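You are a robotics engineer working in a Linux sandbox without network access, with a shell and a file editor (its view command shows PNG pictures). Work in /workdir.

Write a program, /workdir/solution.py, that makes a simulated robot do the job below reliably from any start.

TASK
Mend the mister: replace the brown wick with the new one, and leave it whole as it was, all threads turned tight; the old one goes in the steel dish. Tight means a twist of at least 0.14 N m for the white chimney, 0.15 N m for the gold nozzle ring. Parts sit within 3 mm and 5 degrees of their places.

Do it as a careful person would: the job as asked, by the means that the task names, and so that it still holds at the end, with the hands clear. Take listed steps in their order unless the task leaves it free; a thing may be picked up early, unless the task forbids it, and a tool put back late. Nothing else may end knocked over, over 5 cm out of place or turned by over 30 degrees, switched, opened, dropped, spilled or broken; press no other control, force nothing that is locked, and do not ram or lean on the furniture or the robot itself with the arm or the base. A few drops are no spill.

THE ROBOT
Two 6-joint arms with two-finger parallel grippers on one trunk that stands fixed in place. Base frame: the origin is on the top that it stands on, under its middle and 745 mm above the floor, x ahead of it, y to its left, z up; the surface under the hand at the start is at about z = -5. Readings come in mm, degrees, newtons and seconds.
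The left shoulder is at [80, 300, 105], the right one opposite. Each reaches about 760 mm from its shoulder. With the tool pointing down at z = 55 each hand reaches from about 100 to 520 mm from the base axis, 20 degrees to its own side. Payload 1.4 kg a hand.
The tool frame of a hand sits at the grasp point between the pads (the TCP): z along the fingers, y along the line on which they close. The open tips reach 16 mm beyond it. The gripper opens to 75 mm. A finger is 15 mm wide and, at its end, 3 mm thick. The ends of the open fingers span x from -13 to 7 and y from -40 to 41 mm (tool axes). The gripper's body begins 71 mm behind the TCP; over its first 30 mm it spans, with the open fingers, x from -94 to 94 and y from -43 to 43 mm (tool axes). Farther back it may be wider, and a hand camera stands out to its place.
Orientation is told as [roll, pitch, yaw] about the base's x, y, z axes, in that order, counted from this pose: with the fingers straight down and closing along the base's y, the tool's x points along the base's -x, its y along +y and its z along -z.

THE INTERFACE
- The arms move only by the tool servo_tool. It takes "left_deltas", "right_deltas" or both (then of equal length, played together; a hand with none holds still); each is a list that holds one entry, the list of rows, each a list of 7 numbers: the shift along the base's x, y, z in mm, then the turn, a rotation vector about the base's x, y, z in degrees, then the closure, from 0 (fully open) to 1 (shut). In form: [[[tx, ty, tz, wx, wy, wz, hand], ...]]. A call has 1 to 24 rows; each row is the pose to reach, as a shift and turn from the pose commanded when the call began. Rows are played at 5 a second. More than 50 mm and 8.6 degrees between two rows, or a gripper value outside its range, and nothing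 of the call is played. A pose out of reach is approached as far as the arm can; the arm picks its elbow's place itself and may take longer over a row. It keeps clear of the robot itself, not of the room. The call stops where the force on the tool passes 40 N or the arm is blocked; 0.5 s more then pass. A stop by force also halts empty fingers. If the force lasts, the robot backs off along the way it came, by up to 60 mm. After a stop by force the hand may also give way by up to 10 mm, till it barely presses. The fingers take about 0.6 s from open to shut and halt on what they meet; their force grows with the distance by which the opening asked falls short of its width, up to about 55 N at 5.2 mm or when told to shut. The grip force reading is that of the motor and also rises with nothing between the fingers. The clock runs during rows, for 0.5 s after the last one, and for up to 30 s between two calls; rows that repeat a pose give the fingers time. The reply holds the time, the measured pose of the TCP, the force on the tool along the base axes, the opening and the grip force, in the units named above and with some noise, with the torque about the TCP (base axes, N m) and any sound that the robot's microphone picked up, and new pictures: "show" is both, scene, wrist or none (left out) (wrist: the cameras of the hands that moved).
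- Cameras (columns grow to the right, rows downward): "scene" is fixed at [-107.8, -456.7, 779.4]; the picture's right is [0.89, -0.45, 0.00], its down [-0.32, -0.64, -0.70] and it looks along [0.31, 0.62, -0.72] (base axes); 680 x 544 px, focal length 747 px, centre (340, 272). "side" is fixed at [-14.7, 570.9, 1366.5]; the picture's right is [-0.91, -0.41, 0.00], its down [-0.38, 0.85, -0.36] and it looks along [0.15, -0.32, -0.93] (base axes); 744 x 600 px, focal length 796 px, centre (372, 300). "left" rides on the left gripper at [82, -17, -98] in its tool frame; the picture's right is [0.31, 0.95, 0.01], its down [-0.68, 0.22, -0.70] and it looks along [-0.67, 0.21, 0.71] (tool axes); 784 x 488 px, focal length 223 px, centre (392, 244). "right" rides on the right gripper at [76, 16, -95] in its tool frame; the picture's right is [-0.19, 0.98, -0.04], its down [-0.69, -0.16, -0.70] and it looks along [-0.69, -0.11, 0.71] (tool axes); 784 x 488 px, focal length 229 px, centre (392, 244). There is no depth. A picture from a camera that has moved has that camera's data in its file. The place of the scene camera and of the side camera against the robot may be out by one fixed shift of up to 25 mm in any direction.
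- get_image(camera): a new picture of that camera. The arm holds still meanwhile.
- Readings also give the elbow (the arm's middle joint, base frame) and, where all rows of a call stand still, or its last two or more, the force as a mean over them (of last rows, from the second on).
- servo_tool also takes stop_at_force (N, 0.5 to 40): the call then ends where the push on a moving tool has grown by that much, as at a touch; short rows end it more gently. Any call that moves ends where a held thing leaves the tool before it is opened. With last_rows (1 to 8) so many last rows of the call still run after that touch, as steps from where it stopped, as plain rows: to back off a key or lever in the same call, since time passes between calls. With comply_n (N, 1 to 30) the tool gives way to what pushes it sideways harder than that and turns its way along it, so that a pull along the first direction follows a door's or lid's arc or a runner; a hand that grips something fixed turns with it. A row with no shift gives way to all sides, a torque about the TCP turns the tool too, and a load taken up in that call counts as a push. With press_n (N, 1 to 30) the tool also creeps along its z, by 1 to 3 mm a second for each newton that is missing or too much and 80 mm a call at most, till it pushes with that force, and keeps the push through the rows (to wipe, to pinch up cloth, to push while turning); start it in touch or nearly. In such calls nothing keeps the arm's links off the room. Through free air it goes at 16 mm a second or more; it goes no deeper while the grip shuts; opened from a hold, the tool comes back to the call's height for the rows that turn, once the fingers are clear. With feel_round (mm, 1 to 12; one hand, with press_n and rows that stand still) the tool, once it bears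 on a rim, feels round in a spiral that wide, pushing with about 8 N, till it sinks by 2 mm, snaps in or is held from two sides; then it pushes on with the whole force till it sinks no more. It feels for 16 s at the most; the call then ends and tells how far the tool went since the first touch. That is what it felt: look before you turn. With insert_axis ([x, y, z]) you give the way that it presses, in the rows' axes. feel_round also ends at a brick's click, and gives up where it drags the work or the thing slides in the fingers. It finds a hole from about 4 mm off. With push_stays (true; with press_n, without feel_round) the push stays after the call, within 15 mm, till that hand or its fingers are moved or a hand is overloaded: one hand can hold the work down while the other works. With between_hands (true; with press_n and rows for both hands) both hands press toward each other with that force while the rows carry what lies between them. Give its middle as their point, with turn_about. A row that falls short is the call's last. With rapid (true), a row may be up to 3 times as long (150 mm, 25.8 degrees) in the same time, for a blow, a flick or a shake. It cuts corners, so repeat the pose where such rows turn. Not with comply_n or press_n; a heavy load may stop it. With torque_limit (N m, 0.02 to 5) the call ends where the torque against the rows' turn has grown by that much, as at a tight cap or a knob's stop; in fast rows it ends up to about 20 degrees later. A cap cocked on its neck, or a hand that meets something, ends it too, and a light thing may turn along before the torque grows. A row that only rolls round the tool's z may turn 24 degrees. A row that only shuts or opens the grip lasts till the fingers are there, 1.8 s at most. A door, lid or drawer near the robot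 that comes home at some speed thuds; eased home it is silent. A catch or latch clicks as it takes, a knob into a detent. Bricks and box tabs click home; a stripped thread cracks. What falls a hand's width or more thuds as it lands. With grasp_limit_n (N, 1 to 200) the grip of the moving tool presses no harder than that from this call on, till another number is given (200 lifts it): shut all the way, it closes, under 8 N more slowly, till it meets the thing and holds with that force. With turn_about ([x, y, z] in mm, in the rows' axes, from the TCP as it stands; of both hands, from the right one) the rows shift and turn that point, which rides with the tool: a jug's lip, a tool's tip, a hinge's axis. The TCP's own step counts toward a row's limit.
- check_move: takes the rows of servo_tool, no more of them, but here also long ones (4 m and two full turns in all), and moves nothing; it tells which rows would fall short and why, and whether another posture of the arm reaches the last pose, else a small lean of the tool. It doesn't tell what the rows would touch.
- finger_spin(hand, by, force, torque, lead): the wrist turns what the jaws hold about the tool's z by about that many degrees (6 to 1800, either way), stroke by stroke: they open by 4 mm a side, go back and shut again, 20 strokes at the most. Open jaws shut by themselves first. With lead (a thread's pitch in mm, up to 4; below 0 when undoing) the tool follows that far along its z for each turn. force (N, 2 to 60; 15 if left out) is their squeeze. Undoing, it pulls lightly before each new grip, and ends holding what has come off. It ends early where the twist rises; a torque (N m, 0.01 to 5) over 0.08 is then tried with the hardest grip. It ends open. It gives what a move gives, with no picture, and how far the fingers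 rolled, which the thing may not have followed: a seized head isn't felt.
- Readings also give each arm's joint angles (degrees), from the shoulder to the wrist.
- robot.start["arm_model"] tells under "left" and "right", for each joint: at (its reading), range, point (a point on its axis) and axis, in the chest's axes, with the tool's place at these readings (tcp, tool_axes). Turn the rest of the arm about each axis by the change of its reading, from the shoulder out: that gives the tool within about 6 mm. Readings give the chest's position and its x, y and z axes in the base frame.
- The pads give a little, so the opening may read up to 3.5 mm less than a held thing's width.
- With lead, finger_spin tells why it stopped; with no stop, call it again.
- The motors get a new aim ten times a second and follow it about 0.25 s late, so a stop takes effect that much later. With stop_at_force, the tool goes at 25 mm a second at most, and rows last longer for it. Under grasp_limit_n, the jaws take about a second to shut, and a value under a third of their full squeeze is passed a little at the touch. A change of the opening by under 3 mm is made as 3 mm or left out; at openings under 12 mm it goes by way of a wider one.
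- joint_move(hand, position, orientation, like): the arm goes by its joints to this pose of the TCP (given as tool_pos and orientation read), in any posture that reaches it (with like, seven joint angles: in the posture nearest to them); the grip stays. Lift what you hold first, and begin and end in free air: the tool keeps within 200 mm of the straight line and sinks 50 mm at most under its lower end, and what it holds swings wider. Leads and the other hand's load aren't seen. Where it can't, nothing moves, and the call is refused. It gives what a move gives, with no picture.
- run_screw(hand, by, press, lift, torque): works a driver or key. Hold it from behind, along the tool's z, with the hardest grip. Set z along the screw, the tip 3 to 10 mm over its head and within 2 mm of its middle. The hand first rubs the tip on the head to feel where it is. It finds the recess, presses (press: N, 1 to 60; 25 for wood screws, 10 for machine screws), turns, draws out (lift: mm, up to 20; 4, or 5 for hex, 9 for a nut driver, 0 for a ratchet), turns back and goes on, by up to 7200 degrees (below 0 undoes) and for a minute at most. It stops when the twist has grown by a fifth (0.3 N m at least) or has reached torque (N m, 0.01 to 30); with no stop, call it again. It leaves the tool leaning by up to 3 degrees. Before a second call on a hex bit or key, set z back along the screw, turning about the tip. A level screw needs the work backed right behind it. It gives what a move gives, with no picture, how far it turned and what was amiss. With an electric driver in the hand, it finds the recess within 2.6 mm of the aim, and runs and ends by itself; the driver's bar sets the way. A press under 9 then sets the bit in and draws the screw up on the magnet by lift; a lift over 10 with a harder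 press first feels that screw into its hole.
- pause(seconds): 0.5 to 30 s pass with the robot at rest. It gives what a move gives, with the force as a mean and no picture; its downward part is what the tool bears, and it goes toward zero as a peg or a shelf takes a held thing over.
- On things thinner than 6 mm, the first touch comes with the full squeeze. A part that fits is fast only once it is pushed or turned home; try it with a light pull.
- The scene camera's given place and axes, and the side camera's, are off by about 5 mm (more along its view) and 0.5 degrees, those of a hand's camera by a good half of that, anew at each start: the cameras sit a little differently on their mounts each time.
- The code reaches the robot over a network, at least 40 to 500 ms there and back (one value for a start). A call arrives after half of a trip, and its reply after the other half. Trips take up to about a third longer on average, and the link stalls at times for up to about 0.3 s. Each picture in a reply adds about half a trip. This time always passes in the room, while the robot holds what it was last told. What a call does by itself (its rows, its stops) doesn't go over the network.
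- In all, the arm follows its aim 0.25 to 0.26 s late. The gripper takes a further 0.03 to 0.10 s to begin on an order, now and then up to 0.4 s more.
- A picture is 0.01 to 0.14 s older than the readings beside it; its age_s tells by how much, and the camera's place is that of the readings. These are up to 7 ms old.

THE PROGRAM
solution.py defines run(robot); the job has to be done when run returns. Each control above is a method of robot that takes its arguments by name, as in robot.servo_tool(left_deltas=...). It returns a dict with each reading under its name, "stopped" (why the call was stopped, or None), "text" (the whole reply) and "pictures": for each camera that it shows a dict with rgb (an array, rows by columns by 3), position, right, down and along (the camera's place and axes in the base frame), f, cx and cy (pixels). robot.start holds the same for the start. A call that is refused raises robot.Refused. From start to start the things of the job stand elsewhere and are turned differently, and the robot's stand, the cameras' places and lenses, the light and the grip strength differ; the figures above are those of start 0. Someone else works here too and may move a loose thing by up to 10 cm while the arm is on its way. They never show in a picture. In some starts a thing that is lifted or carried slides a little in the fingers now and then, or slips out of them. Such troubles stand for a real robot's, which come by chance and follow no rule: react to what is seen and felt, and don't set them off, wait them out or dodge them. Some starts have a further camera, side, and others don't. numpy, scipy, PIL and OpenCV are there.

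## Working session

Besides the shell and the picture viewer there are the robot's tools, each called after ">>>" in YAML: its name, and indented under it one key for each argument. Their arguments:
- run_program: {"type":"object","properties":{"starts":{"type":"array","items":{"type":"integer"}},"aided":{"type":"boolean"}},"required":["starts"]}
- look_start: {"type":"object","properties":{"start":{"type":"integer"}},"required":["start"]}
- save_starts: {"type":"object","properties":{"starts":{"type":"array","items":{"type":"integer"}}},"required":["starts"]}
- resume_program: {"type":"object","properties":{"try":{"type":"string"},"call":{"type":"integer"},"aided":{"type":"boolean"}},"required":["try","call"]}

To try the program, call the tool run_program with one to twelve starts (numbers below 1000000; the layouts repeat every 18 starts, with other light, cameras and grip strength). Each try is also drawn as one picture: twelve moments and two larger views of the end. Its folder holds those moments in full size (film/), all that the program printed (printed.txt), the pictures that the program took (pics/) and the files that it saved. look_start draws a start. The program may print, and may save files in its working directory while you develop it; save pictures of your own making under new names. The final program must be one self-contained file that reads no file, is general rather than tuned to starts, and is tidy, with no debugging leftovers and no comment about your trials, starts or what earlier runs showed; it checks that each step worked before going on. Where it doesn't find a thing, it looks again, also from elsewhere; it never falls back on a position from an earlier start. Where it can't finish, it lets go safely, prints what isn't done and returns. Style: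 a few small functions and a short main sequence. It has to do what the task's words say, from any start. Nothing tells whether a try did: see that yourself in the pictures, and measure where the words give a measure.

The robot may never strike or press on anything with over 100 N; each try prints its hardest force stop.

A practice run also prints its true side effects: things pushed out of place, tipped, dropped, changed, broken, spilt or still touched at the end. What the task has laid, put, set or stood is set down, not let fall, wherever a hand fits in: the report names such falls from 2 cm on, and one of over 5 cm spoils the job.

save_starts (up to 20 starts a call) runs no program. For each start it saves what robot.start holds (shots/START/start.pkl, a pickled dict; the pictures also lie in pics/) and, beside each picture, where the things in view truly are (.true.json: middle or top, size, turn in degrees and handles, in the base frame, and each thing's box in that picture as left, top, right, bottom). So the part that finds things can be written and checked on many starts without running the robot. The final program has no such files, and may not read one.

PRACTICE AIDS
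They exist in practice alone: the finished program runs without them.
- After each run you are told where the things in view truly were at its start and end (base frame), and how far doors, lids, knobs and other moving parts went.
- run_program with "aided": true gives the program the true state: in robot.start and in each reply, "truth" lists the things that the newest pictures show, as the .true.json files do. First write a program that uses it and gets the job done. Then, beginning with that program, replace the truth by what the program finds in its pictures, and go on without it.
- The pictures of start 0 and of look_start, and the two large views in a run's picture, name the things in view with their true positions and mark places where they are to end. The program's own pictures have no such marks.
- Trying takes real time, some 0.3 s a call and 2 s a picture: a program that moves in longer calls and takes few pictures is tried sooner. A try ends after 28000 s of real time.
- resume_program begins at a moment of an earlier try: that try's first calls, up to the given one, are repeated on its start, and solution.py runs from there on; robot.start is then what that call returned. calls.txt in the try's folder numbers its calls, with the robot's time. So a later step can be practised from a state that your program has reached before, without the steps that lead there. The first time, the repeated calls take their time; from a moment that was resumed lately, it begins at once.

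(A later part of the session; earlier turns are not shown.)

```bash
cd /workdir && wc -l src/*.py && cat build.py && cat src/a_head.py src/b_shapes.py
```

```text
   87 src/a_head.py
  165 src/b_shapes.py
  244 src/c_vision.py
  140 src/d_arm.py
  265 src/e_hand.py
  399 src/f_find.py
  608 src/g_job.py
 1908 total
import glob,sys
src=''.join(open(f).read() for f in sorted(glob.glob('/workdir/src/*.py'))).rstrip()+'\n'
open('/workdir/sol.py','w').write(src)
if len(sys.argv)>1:
    extra=''.join('\n\n'+open(f).read() for f in sys.argv[1:] if f!='final')
    open('/workdir/solution.py','w').write(src+extra)
"""Change the wick of the oil mister.

The mister is taken apart (ring, cover, chimney, mist head, wick), the parts are stood on the
table, the wicks are swapped and everything is put back. Each round part is found by fitting
its outline to the hand camera's picture. Lengths are in mm, angles in degrees.
"""
from contextlib import contextmanager, suppress
from copy import copy
from dataclasses import dataclass, replace
from functools import cached_property
from itertools import product

import cv2
import numpy as np
from scipy.interpolate import PchipInterpolator
from scipy.optimize import least_squares
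from scipy.spatial.distance import cdist
from scipy.spatial.transform import Rotation

UP = np.array([0.0, 0.0, 1.0])
DOWN = np.diag([-1.0, 1.0, -1.0])
RANDOM = np.random.default_rng(0)


class Failed(Exception):
    """A step could not be done."""


class NoWay(Failed):
    """An arm cannot get to where it should."""


class Slipped(Exception):
    """A part has left the fingers."""


def length(v):
    return np.linalg.norm(v, axis=-1)


def unit(v):
    return v / np.maximum(length(v), 1e-9)[..., None]


def rot(vector):
    return Rotation.from_rotvec(np.asarray(vector, float), degrees=True).as_matrix()


def rotvec(matrix):
    return Rotation.from_matrix(matrix).as_rotvec(degrees=True)


def angle(a, b):
    return np.degrees(np.arctan2(np.linalg.norm(np.cross(a, b)), np.dot(a, b)))


def swing(a, b):
    """The shortest rotation that takes direction a to direction b."""
    return rot(unit(np.cross(a, b)) * angle(a, b))


def heading(degrees):
    return rot(np.multiply.outer(degrees, UP))[..., 0]


def leaning(lean, way):
    return rot(heading(way + 90) * lean) @ UP


def bearing(v):
    return np.degrees(np.arctan2(v[..., 1], v[..., 0]))


def random_turns(n, lean):
    """Rotations with any heading that lean by about that much."""
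    return rot(UP * RANDOM.uniform(-180, 180, (n, 1))) @ rot(RANDOM.normal(0, lean, (n, 3)) * [1, 1, 0])


def grid(*axes):
    return np.stack(np.meshgrid(*axes, indexing="ij"), -1).reshape(-1, len(axes))


def square(n):
    """Level steps of up to n to each side."""
    return grid(np.arange(-n, n + 1), np.arange(-n, n + 1), [0])


# ---------------------------------------------------------------- shapes

@dataclass(frozen=True)
class Shape:
    """A turned part at scale 1: (radius, height) along its outside, then inward over its top.

    Heights are those in the assembled mister, so assembled parts share one origin.
    """
    name: str
    profile: tuple
    rims: tuple  # the corners of the profile that show as lines
    tint: tuple = (0, 0)  # its brightness and warmth against the table's, as logarithms
    rests: tuple = (0,)  # the leans at which it can rest on the bare table

    @property
    def foot(self):
        return self.profile[0][1]

    @property
    def top(self):
        return self.profile[-1][1]

    @property
    def radius(self):
        return max(r for r, _ in self.profile)

    @cached_property
    def drums(self):
        """Radii and top heights of a few cylinders that fill the shape."""
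        return np.array(self.profile[:-4:1 + len(self.profile) // 9] + self.profile[-4:]).T

    @cached_property
    def samples(self):
        """Points (radius, height, angle) round the rims, and (radius, height, slope) up the flanks."""
        corners = np.array(self.profile, float)
        rims = [grid([r], [z], np.arange(0.5, n) * 2 * np.pi / n)
                for r, z in corners[list(self.rims)] for n in [int(5 * r) + 12]]
        flanks = []
        for a, b in zip(corners, corners[1:]):
            n = int(b[1] - a[1]) + 1
            if b[1] > a[1] and (n > 2 or len(corners) > 20):
                along = a + (b - a) * np.arange(0.5, n)[:, None] / n
                flanks.append(np.c_[along, np.full(n, (b[0] - a[0]) / (b[1] - a[1]))])
        return np.vstack(rims), np.vstack(flanks)


def smooth(*corners):
    r, z = np.transpose(corners)
    fine = np.linspace(z[0], z[-1], 240)
    return tuple(zip(PchipInterpolator(z, r)(fine), fine))


TANK = Shape("tank", ((49, 0), (52.5, 3.4), (52.5, 44), (46.2, 44), (46.2, 48.6), (13.8, 48.6), (13.8, 60.5), (7, 60.5)),
             (1, 2, 3, 4, 5, 6, 7))
WICK = Shape("new wick", ((3.75, 11.3), (4.75, 12.5), (4.75, 75.8), (3.75, 77)), (0, 3), (0, 0), (0, 90))
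OLD_WICK = replace(WICK, name="old wick", tint=(-0.45, 0.55))
HEAD = Shape("mist head", ((12.4, 60.7), (12.4, 82.2), (11, 83.6), (8.4, 83.6)), (0, 1, 3), (-0.95, 0), (0, 90, 180))
CHIMNEY = Shape("chimney", ((18.9, 48.8), (18.9, 84.4), (8.5, 90.3), (8.5, 124.5), (6.3, 126.4), (3.6, 126.4)),
                (0, 1, 2, 3, 5), (0, 0), (0, 90, 105))
DOME = smooth((52.3, 43.8), (51.8, 56), (50.1, 66), (45.7, 76), (39.4, 85), (30, 93), (21.5, 99.5), (16.3, 102.8))
COVER = Shape("cover", DOME + ((16.3, 116.8), (9, 116.8)), (0, -3, -2, -1), (-0.35, 0.55))
RING = Shape("nozzle ring", ((14.4, 116.8), (14.4, 130), (9, 130)), (0, 1, 2), (-0.5, 0.7), (0, 90))
STACK = (TANK, OLD_WICK, HEAD, CHIMNEY, COVER, RING)
STAND = Shape("stand", ((85, 3), (85, 11.3), (45, 11.3), (45, 34)), ())  # the room that the stand takes up round its wick

# Outline of an open finger in the tool frame, y counted from its pad.
FINGER = np.array([[-31.8, -0.15, -20], [-5.7, -0.15, 14.9], [6.2, -0.15, 14.4], [6.2, 2.3, 14.4],
                   [6.8, 6.7, -13], [6.8, 16.5, -36]])


@dataclass
class Body:
    """One or more coaxial shapes at a pose."""
    shapes: tuple
    origin: np.ndarray
    axis: np.ndarray
    scale: float

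    def at(self, height):
        return self.origin + self.axis * self.scale * height

    @property
    def middle(self):
        return self.at((self.shapes[0].foot + self.shapes[-1].top) / 2)

    @property
    def foot(self):
        return self.at(self.shapes[0].foot)

    @property
    def top(self):
        return self.at(max(shape.top for shape in self.shapes))

    @property
    def lowest(self):
        r, z = np.transpose(self.shapes[0].profile)
        return self.origin[2] + self.scale * min(z * self.axis[2] - r * length(self.axis[:2]))

    @property
    def part(self):
        """The topmost shape alone."""
        return replace(self, shapes=self.shapes[-1:])

    @property
    def rest(self):
        return replace(self, shapes=self.shapes[:-1])

    def plus(self, shape):
        return replace(self, shapes=self.shapes + (shape,))

    def shifted(self, shift, by=(0, 0, 0)):
        """The same body shifted, and turned about its middle."""
        return self.moved(rot(by), self.middle + shift - rot(by) @ self.middle)

    def placed(self, height, point, axis=None):
        """The same body with the given height of its axis at the given point."""
        axis = self.axis if axis is None else axis
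        return replace(self, origin=point - axis * self.scale * height, axis=axis)

    def pointed(self, axis):
        return replace(self, origin=self.middle - axis * length(self.middle - self.origin), axis=axis)

    def moved(self, turn, shift):
        return replace(self, origin=turn @ self.origin + shift, axis=turn @ self.axis)

    def local(self, points):
        """Radius and height of points, at scale 1."""
        d = (points - self.origin) / self.scale
        z = d @ self.axis
        return np.sqrt(np.maximum((d * d).sum(-1) - z * z, 0)), z

    def holds(self, points, margin=-0.3):
        r, z = self.local(points)
        inside = np.zeros(z.shape, bool)
        for shape in self.shapes:
            rs, zs = np.array(shape.profile).T
            inside |= r < np.interp(z, zs + 1e-4 * np.arange(len(zs)), rs, left=-99, right=-99) + margin
        return inside

    def balls(self):
        """Balls (x, y, z, radius) that about fill the body."""
        balls = []
        for shape in self.shapes:
            r = min(shape.radius, (shape.top - shape.foot) / 2, 18.8)
            ring = [heading(a) * (shape.radius - r) for a in range(0, 360, 45)] if shape.radius > r + 2 else [0 * UP]
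            for z in np.linspace(shape.foot + r, shape.top - r, 2 + int((shape.top - shape.foot) / 30)):
                balls += [[*(self.at(z) + self.scale * swing(UP, self.axis) @ out), self.scale * r] for out in ring]
        return np.array(balls)

    def outline(self, eye):
        """Points on the rims and flanks as seen from eye, with their tangents."""
        (far,), (high,) = self.local(eye[None])
        u = unit(eye - self.at(high) + 1e-6)
        v = np.cross(self.axis, u)
        rows = []
        for rims, flanks in (shape.samples for shape in self.shapes if shape.rims):
            r, z, slope = flanks.T
            cos = (r + slope * (high - z)) / max(far, 1e-6)
            rows += [rims] + [np.c_[r, z, side * np.arccos(np.clip(cos, -1, 1))][np.abs(cos) < 1] for side in (1, -1)]
        r, z, t = np.vstack(rows).T[:, :, None]
        points = self.origin + self.scale * (r * (np.cos(t) * u + np.sin(t) * v) + z * self.axis)
        bare = ~self.holds(points + unit(eye - points), -1)
        return points[bare], (np.cos(t) * v - np.sin(t) * u)[bare]
```

```bash
cd /workdir && cat src/c_vision.py src/d_arm.py
```

```text
# ---------------------------------------------------------------- pictures and outline fitting

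CELL = 3.0
FOUND = 0.55  # the share of an outline that has to show


class View:
    """A picture with its camera. Pixels marked in `hidden` are left out of every fit."""

    def __init__(self, picture):
        self.rgb = np.asarray(picture["rgb"], np.float32)
        self.eye = np.array(picture["position"], float)
        self.axes = np.array([picture[k] for k in ("right", "down", "along")], float)
        self.f, self.centre = picture["f"], np.array([picture["cx"], picture["cy"]]) - 0.5
        self.tone = cv2.GaussianBlur(np.log(self.rgb + 25), (0, 0), 0.6)
        self.hidden = np.zeros(self.rgb.shape[:2], np.uint8)
        self.maps = {}

    def project(self, points):
        d = (points - self.eye) @ self.axes.T
        return self.centre + self.f * d[..., :2] / np.maximum(d[..., 2:], 1e-3)

    def ground(self, uv, z):
        """Where the rays through pixels meet the level z."""
        uv = (np.asarray(uv, float) - self.centre) / self.f
        ray = uv @ self.axes[:2] + self.axes[2]
        return self.eye + ray * (z - self.eye[2]) / np.minimum(ray[..., 2:], -1e-3)

    def normals(self, points, tangents):
        t = unit(self.project(points + 0.05 * tangents) - self.project(points))
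        return np.stack([t[..., 1], -t[..., 0]], -1)

    def read(self, image, uv):
        """Nearest pixel values, and whether each pixel is in sight."""
        h, w = self.hidden.shape
        u, v = np.moveaxis(np.clip(uv + 0.5, 0, [w - 1, h - 1]).astype(np.int32), -1, 0)
        return image[v, u], (u > 2) & (u < w - 3) & (v > 2) & (v < h - 3) & (self.hidden[v, u] == 0)

    def hide(self, points, grow=2):
        """Mark the convex hull of points as hidden."""
        points = points[(points - self.eye) @ self.axes[2] > 5]
        if len(points) > 2:
            hull = cv2.convexHull(np.clip(self.project(points), -9000, 9000).round().astype(np.int32))
            cv2.fillConvexPoly(self.hidden, hull, 1)
            cv2.polylines(self.hidden, [hull], True, 1, 2 * grow + 1)

    def hide_balls(self, balls):
        for *centre, radius in balls:
            self.hide(centre + radius * unit(grid(*[(-1, 0, 1)] * 3)))

    def overhead(self, z):
        """The picture laid flat on level z, as seen from far above, CELL mm to a pixel."""
        top = View({"rgb": np.zeros((500, 500, 3)), "position": [150, 0, z + 1e5], "right": [1, 0, 0],
                    "down": [0, -1, 0], "along": -UP, "f": 1e5 / CELL, "cx": 250, "cy": 250})
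        uv = self.project(top.ground(grid(np.arange(500), np.arange(500))[:, ::-1], z)).reshape(500, 500, 2)
        soft = cv2.GaussianBlur(self.tone, (0, 0), 0.7)
        top.tone = cv2.remap(soft, np.float32(np.clip(uv, -9, 9000)), None, cv2.INTER_LINEAR, borderMode=cv2.BORDER_REPLICATE)
        top.hidden = np.uint8(~self.read(self.hidden, uv)[1])
        return top

    @cached_property
    def colours(self):
        """Darkness and warmth, blurred."""
        tone = cv2.GaussianBlur(self.tone, (0, 0), 5)
        return np.dstack([-tone.mean(2), 1.5 * (tone[..., 0] - tone[..., 2])])

    def off_colour(self, body):
        """How far the colour of a part, against that of the table round it, is from what it should be (1: too far)."""
        shape = body.shapes[-1]
        heights = np.linspace(shape.foot, shape.top, 14)[2:-1]
        radii = 0.8 * body.scale * np.interp(heights, *np.transpose(shape.profile)[::-1])
        out = unit(np.cross(np.cross(body.axis, self.eye - body.middle), body.axis))
        table = body.middle * [1, 1, 0] + heading(np.arange(0, 1080, 10)) * np.linspace(70, 130, 108)[:, None]
        tones = [self.read(self.tone, self.project(points)) for points in (body.at(heights[:, None]) + np.outer(radii, out), table)]
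        if min(seen.sum() for _, seen in tones) < 3:
            return 0.0
        tint = np.subtract(*(np.median(tone[seen], 0) for tone, seen in tones))
        return length(([tint.mean(), tint[0] - tint[2]] - np.array(shape.tint)) / [0.6, 0.22 + 0.25 * shape.tint[1]])

    def edge_map(self, blur):
        """Edge strength (0 to 1) along the doubled angle of the gradient."""
        if blur not in self.maps:
            gx, gy = (cv2.Sobel(self.tone, cv2.CV_32F, *d, scale=1 / 8) for d in ((1, 0), (0, 1)))
            xx, yy, xy = (gx * gx).sum(2), (gy * gy).sum(2), (gx * gy).sum(2)
            floor = 4 * np.median((xx + yy)[self.hidden == 0][::7].tolist() + [0]) + 0.03 ** 2
            field = np.dstack([xx - yy, 2 * xy]) / (xx + yy + floor)[..., None]
            self.maps[blur] = cv2.GaussianBlur(field, (0, 0), blur)
        return self.maps[blur]

    def match(self, uv, normals, blur):
        """Mean agreement of the picture's edges with sets of outline pixels (last axis but one)."""
        field, seen = self.read(self.edge_map(blur), uv)
        nx, ny = normals[..., 0], normals[..., 1]
        agree = field[..., 0] * (nx * nx - ny * ny) + field[..., 1] * 2 * nx * ny
        return (agree * seen).sum(-1) / np.maximum(seen.sum(-1), 0.6 * seen.shape[-1])

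    def snap(self, uv, normals, reach, brighter=False):
        """Distance along each normal to the best edge within reach, and its strength."""
        t = np.arange(-reach - 1, reach + 1.01, 0.5)
        line = uv[:, None] + t[:, None] * normals[:, None]
        beside = (normals[:, ::-1] * [-1, 1])[:, None]
        values = sum(cv2.remap(self.tone, (line + k * beside).astype(np.float32), None, cv2.INTER_CUBIC,
                               borderMode=cv2.BORDER_REPLICATE) for k in (-1, 0, 1)) / 3
        slope = values[:, 2:] - values[:, :-2]
        g = np.maximum(slope.mean(2), 0) * 1.7 if brighter else np.linalg.norm(slope, axis=2)
        peak = (g[:, 1:-1] >= g[:, :-2]) & (g[:, 1:-1] > g[:, 2:])
        k = (peak * np.sqrt(g[:, 1:-1]) * np.exp(-0.5 * (t[2:-2] / reach) ** 2)).argmax(1)
        i = np.arange(len(uv))
        a, b, c = g[i, k], g[i, k + 1], g[i, k + 2]
        return t[k + 2] + 0.25 * np.clip((a - c) / np.minimum(a - 2 * b + c, -1e-9), -1, 1), b * peak[i, k]

    def outline(self, body, others=(), gap=2.5):
        """Outline points, about gap pixels apart, that neither the body nor the others hide, with normals."""
        points, tangents = body.outline(self.eye)
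        keep = np.unique(np.floor(self.project(points) / gap) @ [1, 1e5], return_index=True)[1]
        points, tangents = points[keep], tangents[keep]
        ray = points[:, None] + np.geomspace(1.5, 120, 26)[:, None] * unit(self.eye - points)[:, None]
        free = ~body.holds(ray).any(1)
        for other in others:
            free &= ~other.holds(ray, 1.0).any(1)
        return points[free], self.normals(points[free], tangents[free])

    def pull(self, points, normals, reach, brighter=False):
        """Per outline point in sight: pixels to its edge, weight, and pixels per mm of shift."""
        uv = self.project(points)
        seen = self.read(self.hidden, uv)[1]
        if seen.sum() < 8:
            return np.zeros((0, 3)), np.zeros(0), np.zeros(0), np.zeros((0, 3))
        points, normals, uv = points[seen], normals[seen], uv[seen]
        miss, strength = self.snap(uv, normals, reach, brighter)
        slope = np.stack([((self.project(points + 0.1 * e) - uv) * normals).sum(1) for e in np.eye(3)], 1)
        return points, miss, np.clip((strength - 0.015) / 0.08, 0, 1), 10 * slope


def robust_step(jacobian, miss, weight, reach, prior, offset):
    """One step of reweighted least squares; `prior` rows pull `offset` towards zero."""
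    step = np.zeros(jacobian.shape[1])
    for _ in range(4):
        w = weight / (1 + ((miss - jacobian @ step) / (0.15 + 0.25 * reach)) ** 2) ** 2
        info = jacobian.T * w @ jacobian + prior.T @ prior
        step = np.linalg.solve(info, jacobian.T * w @ miss - prior.T @ offset)
    return step


def refine(view, body, guess, slack, lean, others):
    """Fit a body to a picture's edges; slack (mm, per axis) and lean tie it to the guess.

    Returns the share of its outline that was found, less the strain on that tie, and the body.
    """
    prior = np.zeros((6, 6))
    prior[:3, :3], prior[3:, 3:] = slack, np.eye(3) / np.radians(lean)
    for reach in (3, 2.5, 2, 1.5, 1.5):
        points, miss, weight, slope = view.pull(*view.outline(body, others), reach)
        if len(points) == 0:
            return 0.0, guess
        offset = prior @ np.r_[body.middle - guess.middle, np.cross(guess.axis, body.axis)]
        step = robust_step(np.c_[slope, np.cross(points - body.middle, slope)], miss, weight, reach, prior, offset)
        body = body.shifted(step[:3], np.degrees(step[3:]))
    found = (np.abs(miss) < 0.9) * np.minimum(2 * weight, 1)
    return found.sum() / max(len(found), 30) - 0.004 * offset @ offset, body


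def slide(view, body, shifts, others):
    """The shift at which a body's outline matches a picture's edges best: (score, shifted body)."""
    points, normals = view.outline(body, others, 4)
    if len(points) < 9:
        return 0.0, body
    score = view.match(view.project(points + shifts[:, None]), normals, 2) * len(points) / (len(points) + 12)
    best = body.shifted(shifts[score.argmax()])
    return score.max() - (TANK not in body.shapes and view.off_colour(best) > 1), best


def likeliest(found, n):
    return [body for score, body in sorted(found, key=lambda f: -f[0])[:n] if score > 0]


def sweep(view, body, radius, others):
    """The likeliest places for a body within radius of where it is, on its own level."""
    step = max(2.0, 2 * np.linalg.norm(body.middle - view.eye) / view.f)
    n = int(radius / (13 * step) + 0.5)
    return likeliest([slide(view, body.shifted(patch), square(6) * step, others) for patch in square(n) * 13 * step], 3)


def locate(view, guess, slack=(6, 6, 4), lean=2.0, others=(), axes=np.eye(3), radius=0):
    """Find a body near a guess, or up to radius beside it: (share of the outline found, body)."""
    tie = axes.T / np.array(slack, float)[:, None]
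    fits = [(0.0, guess)]
    for start in sweep(view, guess, radius, others) if radius else [guess]:
        points, normals = view.outline(start, others, 3.5)
        if len(points) < 8:
            continue
        ray, depth = unit(start.middle - view.eye), np.linalg.norm(start.middle - view.eye)
        across = swing(view.axes[2], ray) @ view.axes[:2].T * 1.5 * depth / view.f
        n = min(int(2 * max(slack) / np.linalg.norm(across[:, 0])) + 1, 9)
        shifts = grid(*[np.arange(-n, n + 1)] * 2) @ across.T
        moves = view.project(start.middle + shifts) - view.project(start.middle)
        leans = grid(*[np.linspace(-1.5, 1.5, 1 + 2 * int(lean / 2)) * lean * (lean >= 2)] * 2) @ swing(UP, start.axis)[:, :2].T
        tries = []
        for by in leans:
            for along in np.arange(-2, 3) * min(slack):
                uv = view.project((points - start.middle) @ rot(by).T + start.middle + along * ray)
                score = view.match(uv + moves[:, None], normals, 1.2)
                score -= 0.004 * (((shifts + along * ray) @ tie.T) ** 2).sum(1) + 0.004 * by @ by / lean ** 2
                tries.append((score.max(), start.shifted(shifts[score.argmax()] + along * ray, by)))
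        fits += [refine(view, body, start, tie, lean, others) for _, body in sorted(tries, key=lambda t: -t[0])[:5]]
    return max(fits, key=lambda f: f[0])


def finger_outline(width):
    points, tangents = [], []
    for side in (1, -1):
        corners = (FINGER + [0, width / 2, 0]) * [1, side, 1]
        for a, b, n in zip(corners, corners[1:], (12, 4, 2, 10, 10)):
            points.append(a + (b - a) * np.linspace(0, 1, n + 2)[1:-1, None])
            tangents.append(np.tile(side * unit(b - a), (n, 1)))
    return np.vstack(points), np.vstack(tangents)


def mount_error(view, tool, turn, width):
    """How far a hand camera sits from its given place (tool axes), from its open fingers."""
    points, tangents = finger_outline(width)
    points, tangents = points @ turn.T + tool, tangents @ turn.T
    normals = view.normals(points, tangents)
    shifts = grid(*[np.arange(-9, 9.1, 1.5)] * 3)
    uv = view.project(points + shifts[:, None])
    grey = view.tone.mean(2)
    contrast = view.read(grey, uv + 2 * normals)[0] - view.read(grey, uv - 2 * normals)[0]
    shift = shifts[np.minimum(contrast, 0.4).mean(1).argmax()]
    for reach in (4, 3, 2, 1.5):
        _, miss, weight, slope = view.pull(points + shift, normals, reach, brighter=True)
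        shift = shift + robust_step(slope, miss, weight, reach, np.eye(3) / 8, shift / 8)
    return -shift @ turn


def hide_hand(view, tool, turn, width):
    back = [[-27, 6.7, -13], [-27, 0, -13], [6.8, 0, -13]]
    tip = np.vstack([FINGER[1:5], [[-5.7, 2.3, 14.9]], back])
    root = np.vstack([FINGER[4:5], back, grid([-70, 8], [0, 30], [-56])])
    for piece in (tip, root):
        for side in (1, -1):
            view.hide((piece + [0, width / 2, 0]) * [1, side, 1] @ turn.T + tool)
    view.hide(grid([-90, -5], [-48, 48], [-62, -130]) @ turn.T + tool)


# ---------------------------------------------------------------- kinematics and clearance

LINK_BALLS = 14
# The trunk's foot and post and the arms' foot plates, as rods with a radius.
FIXTURES = (([0, 0, -50], [0, 0, 40], 60), ([0, 0, 70], [-175, 0, 560], 31),
            ([60, 215, -25], [60, 385, -25], 58), ([60, -215, -25], [60, -385, -25], 58))
LEAFLET = np.array([[side * 210, *edge] for side in (1, -1) for edge in ((-96, 0), (40, 268), (97, 0))])
DISH_FLOOR, DISH_RIM, DISH_CORNER = 4, 23, 18


class Arm:
    """The geometry of one arm. Joint angles come as arrays of n by 6."""

    def __init__(self, start, side):
        model, chest = start["arm_model"][side], np.array(start["chest position"])
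        self.used = np.ptp(model["range"], axis=1) > 0
        self.at, self.range, self.points, self.axes = (
            np.array(model[key], float)[self.used] for key in ("at", "range", "point", "axis"))
        self.points += chest
        self.base = self.points[0] * [1, 1, 0]
        self.tcp, self.turn = chest + model["tcp"], rot(rotvec(np.transpose(model["tool_axes"])))
        self.shift = np.zeros(3)  # brings this arm's frame into line with the other's

    def chain(self, q):
        """Tool position and axes, and a point and the axis of each joint."""
        turn, shift = np.tile(np.eye(3), (len(q), 1, 1)), np.tile(self.shift, (len(q), 1))
        points, axes = [], []
        for point, axis, by in zip(self.points, unit(self.axes), (q - self.at).T):
            points.append(turn @ point + shift)
            axes.append(turn @ axis)
            turn = turn @ rot(by[:, None] * axis)
            shift = points[-1] - turn @ point
        return turn @ self.tcp + shift, turn @ self.turn, np.stack(points, 1), np.stack(axes, 1)

    def solve(self, p, turn, limits, seed=None):
        """Joint angles for tool poses, and how far each is missed. At a joint's limit the tool leans."""
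        turn = np.reshape(turn, (-1, 3, 3))
        p = np.broadcast_to(p, (len(turn), 3))
        q = np.zeros((len(p), 6)) + ((0, 20, 80, 60, 90, 0) if seed is None else seed)
        if seed is None:
            q[:, 0] = self.axes[0, 2] * bearing(p - 150 * turn[:, :, 2] - self.base)
        for _ in range(30):
            tool, axes, points, joints = self.chain(q)
            miss = np.c_[p - tool, 0.7 * rotvec(turn @ axes.transpose(0, 2, 1))]
            slope = np.concatenate([np.radians(np.cross(joints, tool[:, None] - points)), 0.7 * joints], 2)
            for _ in range(2):
                step = np.linalg.solve(slope @ slope.transpose(0, 2, 1) + 0.005 * np.eye(6), slope @ miss[..., None])[..., 0]
                slope[(q <= limits[:, 0]) & (step < 0) | (q >= limits[:, 1]) & (step > 0)] = 0
            q = np.clip(q + step / np.maximum(np.abs(step).max(1, keepdims=True) / 25, 1), *limits.T)
            if np.abs(step).max() < 0.005:
                break
        return q, length(miss * [1, 1, 1, 1.4, 1.4, 1.4])

    def balls(self, q, carried):
        """Balls (x, y, z, radius) that cover the links, then those carried in the tool frame."""
        p, turn, points, axes = self.chain(q)
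        shoulder, elbow, wrist = points[:, 1], points[:, 2], points[:, 3]
        hump = elbow + 60 * np.cross(unit(wrist - elbow), axes[:, 2]) + 0.15 * (wrist - elbow)
        centres = [a + (b - a) * t for a, b in ((shoulder, elbow), (hump, wrist)) for t in np.linspace(0, 1, 6)]
        centres += [points[:, 4] + axes[:, 4] * out for out in (-35, 15)]
        links = np.concatenate([np.stack(centres, 1), np.full((len(q), LINK_BALLS, 1), 42)], 2)
        carried = np.tile(carried, (len(q), 1, 1))
        carried[..., :3] = carried[..., :3] @ turn.transpose(0, 2, 1) + p[:, None]
        return np.concatenate([links, carried], 1)


def gripper_balls(width, camera):
    """Balls (x, y, z, radius) in the tool frame that cover a gripper and, last, its camera."""
    finger = np.array([[0, 0, 9, 7], [-5, 1, -2, 12], [-12, 4, -20, 19], [-22, 11, -48, 28]], float)
    body = [[-44, 0, -85, 50], [-44, 0, -125, 42], [25, camera[1] / 2, -120, 20], [*(camera + [6, 0, -9]), 28]]
    return np.vstack([(finger + [0, width / 2, 0, 0]) * [1, side, 1, 1] for side in (1, -1)] + [body])


def rod_distance(points, a, b):
    along = np.clip(((points - a) * (b - a)).sum(-1) / ((b - a) ** 2).sum(-1), 0, 1)
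    return length(points - a - along[..., None] * (b - a))


@dataclass
class Dish:
    centre: np.ndarray
    yaw: float
    size: tuple

    def beyond(self, points):
        """How far points lie outside the rim, seen from above."""
        out = np.abs((points - self.centre)[..., :2] @ rot(UP * self.yaw)[:2, :2]) - np.array(self.size) / 2 + DISH_CORNER
        return length(np.maximum(out, 0)) + np.minimum(out.max(-1), 0) - DISH_CORNER


class Area:
    """The convex hull of discs, seen from above."""
    WAYS = heading(np.arange(0, 360, 5))[:, :2].T

    def __init__(self):
        self.extent = np.full(72, -1e4)

    def add(self, centres, radii):
        self.extent = np.maximum(self.extent, (np.atleast_2d(centres)[:, :2] @ self.WAYS + np.reshape(radii, (-1, 1))).max(0))

    def depth(self, points):
        return (self.extent - points[..., :2] @ self.WAYS).min(-1)


class Room:
    """What is known of the table and the things on it."""

    def __init__(self):
        self.table = -5.0
        self.floor = 285.0  # the height that hands keep above what has not been found yet
        self.leaflet = None  # foot centre and axes
        self.dish = None
        self.things = {}
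        self.top, self.air = Area(), Area()  # where there is sure to be table, and to be no wall
        for a, b, _ in FIXTURES[:1] + FIXTURES[2:]:
            self.top.add(np.mean([a, b], 0), 30)
            self.air.add([a, b], 100)

    def cover(self, centres, top, air):
        self.top.add(centres, top)
        self.air.add(centres, air)

    def distance(self, points, skip=()):
        """A lower bound of the distance from points to the things on the table."""
        gaps = [rod_distance(points, np.array(a), np.array(b)) - r for a, b, r in FIXTURES]
        if self.leaflet:
            u, n, z = np.moveaxis((points - self.leaflet[0]) @ self.leaflet[1], -1, 0)
            gaps.append(np.max([np.abs(u) - 210, n - 97, z - 265, -(n + 96) * 0.89 + z * 0.45], 0) - 12)
        if self.dish:
            out = [np.abs(self.dish.beyond(points) + 4) - 4, points[..., 2] - self.table - DISH_RIM]
            gaps.append(np.hypot(*np.maximum(out, 0)))
        for name, body in self.things.items():
            if name not in skip:
                r, z = body.local(points[..., None, :])
                for shape in body.shapes:
                    out = [r - shape.drums[0], np.maximum(z - shape.drums[1], shape.foot - z)]
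                    gaps.append(body.scale * np.hypot(*np.maximum(out, 0)).min(-1))
        return np.min(gaps, 0)
```

```bash
cd /workdir && cat src/e_hand.py
```

```text
# ---------------------------------------------------------------- moving a hand

class Hand:
    """One arm with its gripper and camera. Poses are readings corrected by the joint offsets."""
    FRICTION = np.array([0.03, 0.1, 0.1, 0.5, 0.3, 0.5])  # degrees by which each joint trails

    def __init__(self, robot, side, room):
        self.robot, self.side, self.room = robot, side, room
        self.arm = Arm(robot.start, side)
        self.other = None  # the other hand
        self.home = None  # joint angles of the raised rest pose, once the arm has been there
        self.offset, self.slack = np.zeros(6), np.zeros(6)
        self.closure = 0.0
        self.balked = 0  # how often in a row it found no way to a part
        self.held, self.held_width = None, 0.0  # the body in the fingers, in the tool frame
        self.note(robot.start)
        view = View(robot.start["pictures"][side])
        self.camera = (view.eye - self.p) @ self.turn + mount_error(view, self.p, self.turn, self.width)
        self.camera_axes = view.axes @ self.turn
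        balls = self.balls(self.q[None])[0]
        room.air.add(balls[:, :3], balls[:, 3] + 10)

    def read(self, name):
        return np.array(self.reply[f"{self.side}_{name}"], float)

    def note(self, reply):
        self.reply = reply
        self.width = self.read("width")
        turn = Rotation.from_euler("xyz", self.read("orientation"), degrees=True).as_matrix() @ DOWN
        seed = self.read("joint angles")[self.arm.used]
        self.motors = self.arm.solve(self.read("tool_pos") + self.arm.shift, turn, self.arm.range + [-5, 5], seed)[0][0]
        self.correct(self.offset)

    def correct(self, offset):
        self.offset, self.q = offset, self.motors + offset
        self.p, self.turn = self.pose(self.q)
        self.limits = self.arm.range + [2, -2] + offset[:, None]

    def pose(self, q):
        (p,), (turn,), _, _ = self.arm.chain(q[None])
        return p, turn

    def in_tool(self, body):
        return body.moved(self.turn.T, -self.p @ self.turn)

    @property
    def load(self):
        """The held body in the base frame."""
        return self.held.moved(self.turn, self.p)

    def view(self, picture=None):
        view = View(picture or self.robot.get_image(camera=self.side)["pictures"][self.side])
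        view.motors = self.motors
        self.place_camera(view)
        hide_hand(view, self.p, self.turn, self.width)
        return view

    def place_camera(self, view):
        p, turn = self.pose(view.motors + self.offset)
        view.eye, view.axes = p + turn @ self.camera, self.camera_axes @ turn.T

    def deltas(self, rows):
        return {f"{self.side}_deltas": [[[*map(float, row), float(self.closure)] for row in rows]]}

    def servo(self, rows, **options):
        self.note(self.robot.servo_tool(**self.deltas(rows), **options))
        stopped = self.reply["stopped"]
        if self.held and (self.width < self.held_width - 4 or "left the tool" in str(stopped)):
            raise Slipped()
        return stopped

    def ease(self, free=0.0):
        """Take back the push with which the hand bears down."""
        for _ in range(2):
            push = self.read("ft_force")[2] - free
            if push > 5:
                self.play([self.nudged(push / 4.5 * UP)])

    def open(self, width):
        self.held = None
        self.ease()
        self.closure = np.clip(1 - width / 75, 0, 1)
        self.servo(np.zeros((1, 6)))

    def shut(self, squeeze):
        self.closure = 1
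        for _ in range(3):
            if not self.servo(np.zeros((2, 6)), grasp_limit_n=squeeze):
                break

    def play(self, path, **options):
        """Run through joint poses, the command leading each joint by its friction. Returns why it stopped."""
        aims, last = [self.motors + self.slack], self.q
        for q in path:
            self.slack, last = np.clip(self.slack + 8 * (q - last), -self.FRICTION, self.FRICTION), q
            aims.append(q - self.offset + self.slack)
        if np.abs(np.diff(aims, axis=0)).max() > 35:
            raise Failed(f"the {self.side} arm would have to swing round")
        p, turn = self.arm.chain(np.array(aims))[:2]
        steps = np.maximum(length(np.diff(p, axis=0)) / 42, length(rotvec(turn[1:] @ turn[:-1].transpose(0, 2, 1))) / 8.2)
        rows = [row for a, b, n in zip(aims, aims[1:], steps) for row in np.linspace(a, b, 2 + int(n))[1:]]
        p, turn = self.arm.chain(np.array(aims[:1] + rows + aims[-1:]))[:2]
        for i in range(0, len(rows), 24):
            stopped = self.servo(np.c_[p[i + 1:i + 25] - p[i], rotvec(turn[i + 1:i + 25] @ turn[i].T)], **options)
            if stopped:
                self.slack = np.zeros(6)
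                return stopped
        self.slack = np.clip(aims[-1] - self.motors, -self.FRICTION, self.FRICTION)

    def move(self, path):
        if self.play(path):
            raise Failed(f"the {self.side} arm was stopped: {self.reply['stopped']}")

    def line(self, p, turn, step=15):
        """Joint poses along the straight way to a tool pose."""
        by = rotvec(turn @ self.turn.T)
        t = np.linspace(0, 1, 2 + int(max(length(p - self.p) / step, length(by) / 5)))[1:, None]
        return self.arm.solve(self.p + t * (p - self.p), rot(t * by) @ self.turn, self.limits, self.q)[0]

    def nudged(self, shift):
        """The joint pose that shifts the tool a little without the wrist, whose joints stick more."""
        _, _, (points,), (axes,) = self.arm.chain(self.q[None])
        slope = np.radians(np.cross(axes[:3], self.p - points[:3]))
        return self.q + np.r_[np.linalg.solve(slope @ slope.T + 0.01 * np.eye(3), slope @ shift), 0, 0, 0]

    def glide(self, p, turn=None, tolerance=0.8, spot=(0, 0, 15)):
        """Go straight to a pose, and take up what the soft joints leave undone at a spot of the tool."""
        turn = self.turn if turn is None else turn
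        for _ in range(6):
            path = self.line(p, turn)
            aim, axes = self.pose(path[-1])
            miss = aim + axes @ spot - self.p - self.turn @ spot
            if length(miss) > 5 or length(rotvec(axes @ self.turn.T) * [1, 1, 0.3]) > 1.2:
                self.move(path)
            elif length(miss) > tolerance:
                self.move([self.nudged(miss)])
            else:
                break

    def balls(self, q):
        """Balls round the arm, the gripper and what it holds."""
        gripper = gripper_balls(self.width, self.camera)
        return self.arm.balls(q, np.vstack([gripper, self.held.balls()]) if self.held else gripper)

    def clearance(self, q, skip=(), low=False):
        """The least distance to the room and to the robot itself, for each joint pose.

        With `low`, the fingers and their load may come down to the table.
        """
        room, balls = self.room, self.balls(q)
        centres, radii = balls[..., :3], balls[..., 3]
        others = np.vstack([self.other.balls(self.other.q[None])[0], [*(self.other.arm.base + 40 * UP), 55]])
        gaps = [(room.distance(centres, skip) - radii)[:, 2:], room.air.depth(centres) - radii + 25,
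                (centres[..., 2] - radii - room.floor + 100 * (low & (radii < 22)))[:, 6:],
                (cdist(centres.reshape(-1, 3), others[:, :3]) - others[:, 3]).min(1).reshape(radii.shape) - radii]
        for a, b in ((self.arm.base, centres[:, :1]), (centres[:, :1], centres[:, 5:6])):
            gaps.append((rod_distance(centres, a, b) - radii - 30)[:, LINK_BALLS:])
        return np.concatenate(gaps, 1).min(1)

    def between(self, *corners):
        """Joint poses through the corners, close enough together to be rows; closer with a load."""
        parts = []
        for a, b in zip(corners, corners[1:]):
            p, turn = self.arm.chain(np.linspace(a, b, 9))[:2]
            rows = max(length(np.diff(p, axis=0)).max() / 30, length(rotvec(turn[1:] @ turn[:-1].transpose(0, 2, 1))).max() / 6.5)
            parts.append(np.linspace(a, b, 2 + int(rows * (13 if self.held else 8)))[1:])
        return np.vstack(parts)

    def route(self, goal, margin=30):
        """A short joint path to the goal that keeps clear of things and, with a load, does not tip it much."""
        ends = self.clearance(np.array([self.q, goal]))
        best = (np.inf, None)
        for attempt in range(400):
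            corners = np.linspace(self.q, goal, 2 + min(attempt, 1) + attempt % 2 * (attempt > 50))
            noise = RANDOM.normal(size=corners[1:-1].shape) * [12, 12, 15, 20, 12, 20] * RANDOM.uniform(0.2, 2.5)
            corners[1:-1] = np.clip(corners[1:-1] + noise, *self.limits.T)
            path = self.between(*corners)
            if len(path) < best[0]:
                gaps, rows = self.clearance(path), np.arange(len(path))
                least = np.minimum(ends[0] - 3 + 2 * rows, ends[1] - 3 + 2 * rows[::-1])
                cost = len(path) + 0.5 * np.maximum(margin - gaps, 0).sum()
                if self.held:
                    p, turn = self.arm.chain(path)[:2]
                    cost += 20 * length((turn @ self.held.axis)[:, :2]).max() + 3 * (self.room.top.depth(p) < 20).sum()
                if cost < best[0] and np.all(gaps > np.minimum(least, 12)):
                    best = cost, path
            if attempt % 100 == 0 and best[1] is not None and (attempt or gaps.min() > min(*ends - 1, margin)):
                break
        return best[1]

    def allows(self, path):
        """Whether the robot's guard for its own body lets the arm through some joint poses, with play at the last."""
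        p, turn = self.arm.chain(np.vstack([self.q, path, *[path[-1]] * 4]) - self.offset)[:2]
        p[-4:] += 3 * heading(np.arange(0, 360, 90))
        with suppress(self.robot.Refused):
            rows = self.deltas(np.c_[p[1:] - p[0], rotvec(turn[1:] @ turn[0].T)])
            return "robot's body" not in self.robot.check_move(**rows)["text"]

    def first_way(self, goals):
        """The index of the first goal with a free way, if possible one that the guard allows, and that way."""
        barred = []
        for i, goal in enumerate(map(np.atleast_2d, goals[:40])):
            path = self.route(goal[0])
            if path is None:
                if i - len(barred) > 3:
                    break
            elif self.allows(np.vstack([path[::len(path) // 18 + 1], goal])):
                return i, path
            else:
                barred.append((i, path))
        if not barred:
            raise NoWay(f"the {self.side} arm has no free way")
        return barred[0]

    def travel(self, goals):
        """Go to the first of some goals that can be reached, and return its index.

        A goal is a joint pose, which may be followed by the one that the arm is to take next.
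        """
        for _ in range(4):
            i, path = self.first_way(goals)
            self.move(path)
            if length(self.p - self.pose(path[-1])[0]) < 30:
                return i
        raise NoWay(f"the {self.side} arm does not get through")

    def sight(self, q, points, skip):
        """For each joint pose: the share of the points that the camera sees, and the camera's place."""
        p, turn = self.arm.chain(q)[:2]
        eyes, local = p + turn @ self.camera, (points - p[:, None]) @ turn
        x, y, z = np.moveaxis((local - self.camera) @ self.camera_axes.T, -1, 0)
        seen = (np.abs(x) < 1.45 * z) & (np.abs(y) < 0.92 * z)
        for *centre, radius in [*gripper_balls(self.width, self.camera)[:-2], *(self.held.balls() if self.held else [])]:
            seen &= rod_distance(np.array(centre), self.camera, local) > radius
        for t in np.linspace(0.1, 0.8, 8):
            seen &= self.room.distance(eyes[:, None] + t * (points - eyes[:, None]), skip) > 0
        return seen.mean(1), eyes

    def look_at(self, target, radius, distance, used, skip=()):
        """A picture of a ball from about that distance, in a posture unlike those in the list `used`."""
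        n = 2500
        turn = random_turns(n, 8) @ swing(DOWN @ self.held.axis, UP) @ DOWN if self.held else random_turns(n, 24) @ DOWN
        ray = unit(RANDOM.uniform([-1.1, -0.8, 1], [1.1, 0.1, 1], (n, 3))) @ self.camera_axes
        spot = self.camera + ray * distance * np.exp(RANDOM.exponential(0.4, (n, 1)))
        q = self.arm.solve(target - np.einsum("nij,nj->ni", turn, spot), turn, self.limits)[0]
        gaps = self.clearance(q)
        q, gaps = q[gaps > 15], gaps[gaps > 15]
        seen, eyes = self.sight(q, target + radius * np.vstack([heading(np.arange(0, 360, 60)), UP / 2, 0 * UP]), skip)
        cost = (6 * (1 - seen) + 2 * np.abs(np.log(length(eyes - target) / distance)) + (unit(eyes - target)[:, 2] - 0.8) ** 2 / 0.08
                + length(q - self.q) / 150 + np.maximum(45 - gaps, 0) / 30 + np.maximum(-25 - q[:, 1], 0) / 12
                + sum(2.5 * np.exp(-(length(q - old) / 70) ** 2) for old in used))
        self.travel(q[np.argsort(cost)])
        used.append(self.q)
        return self.view()

    def rise(self):
        """Go up to the rest pose, the first time from the start pose."""
        if self.home is None:
            self.move(self.line(np.r_[self.p[:2], max(self.p[2], 170)], self.turn))
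            self.move(self.line(np.r_[self.p[:2], 325], rot(UP * bearing(self.p - self.arm.base)) @ rot([0, -40, 0]) @ DOWN))
            self.home = self.q
        else:
            self.travel([self.home])
```

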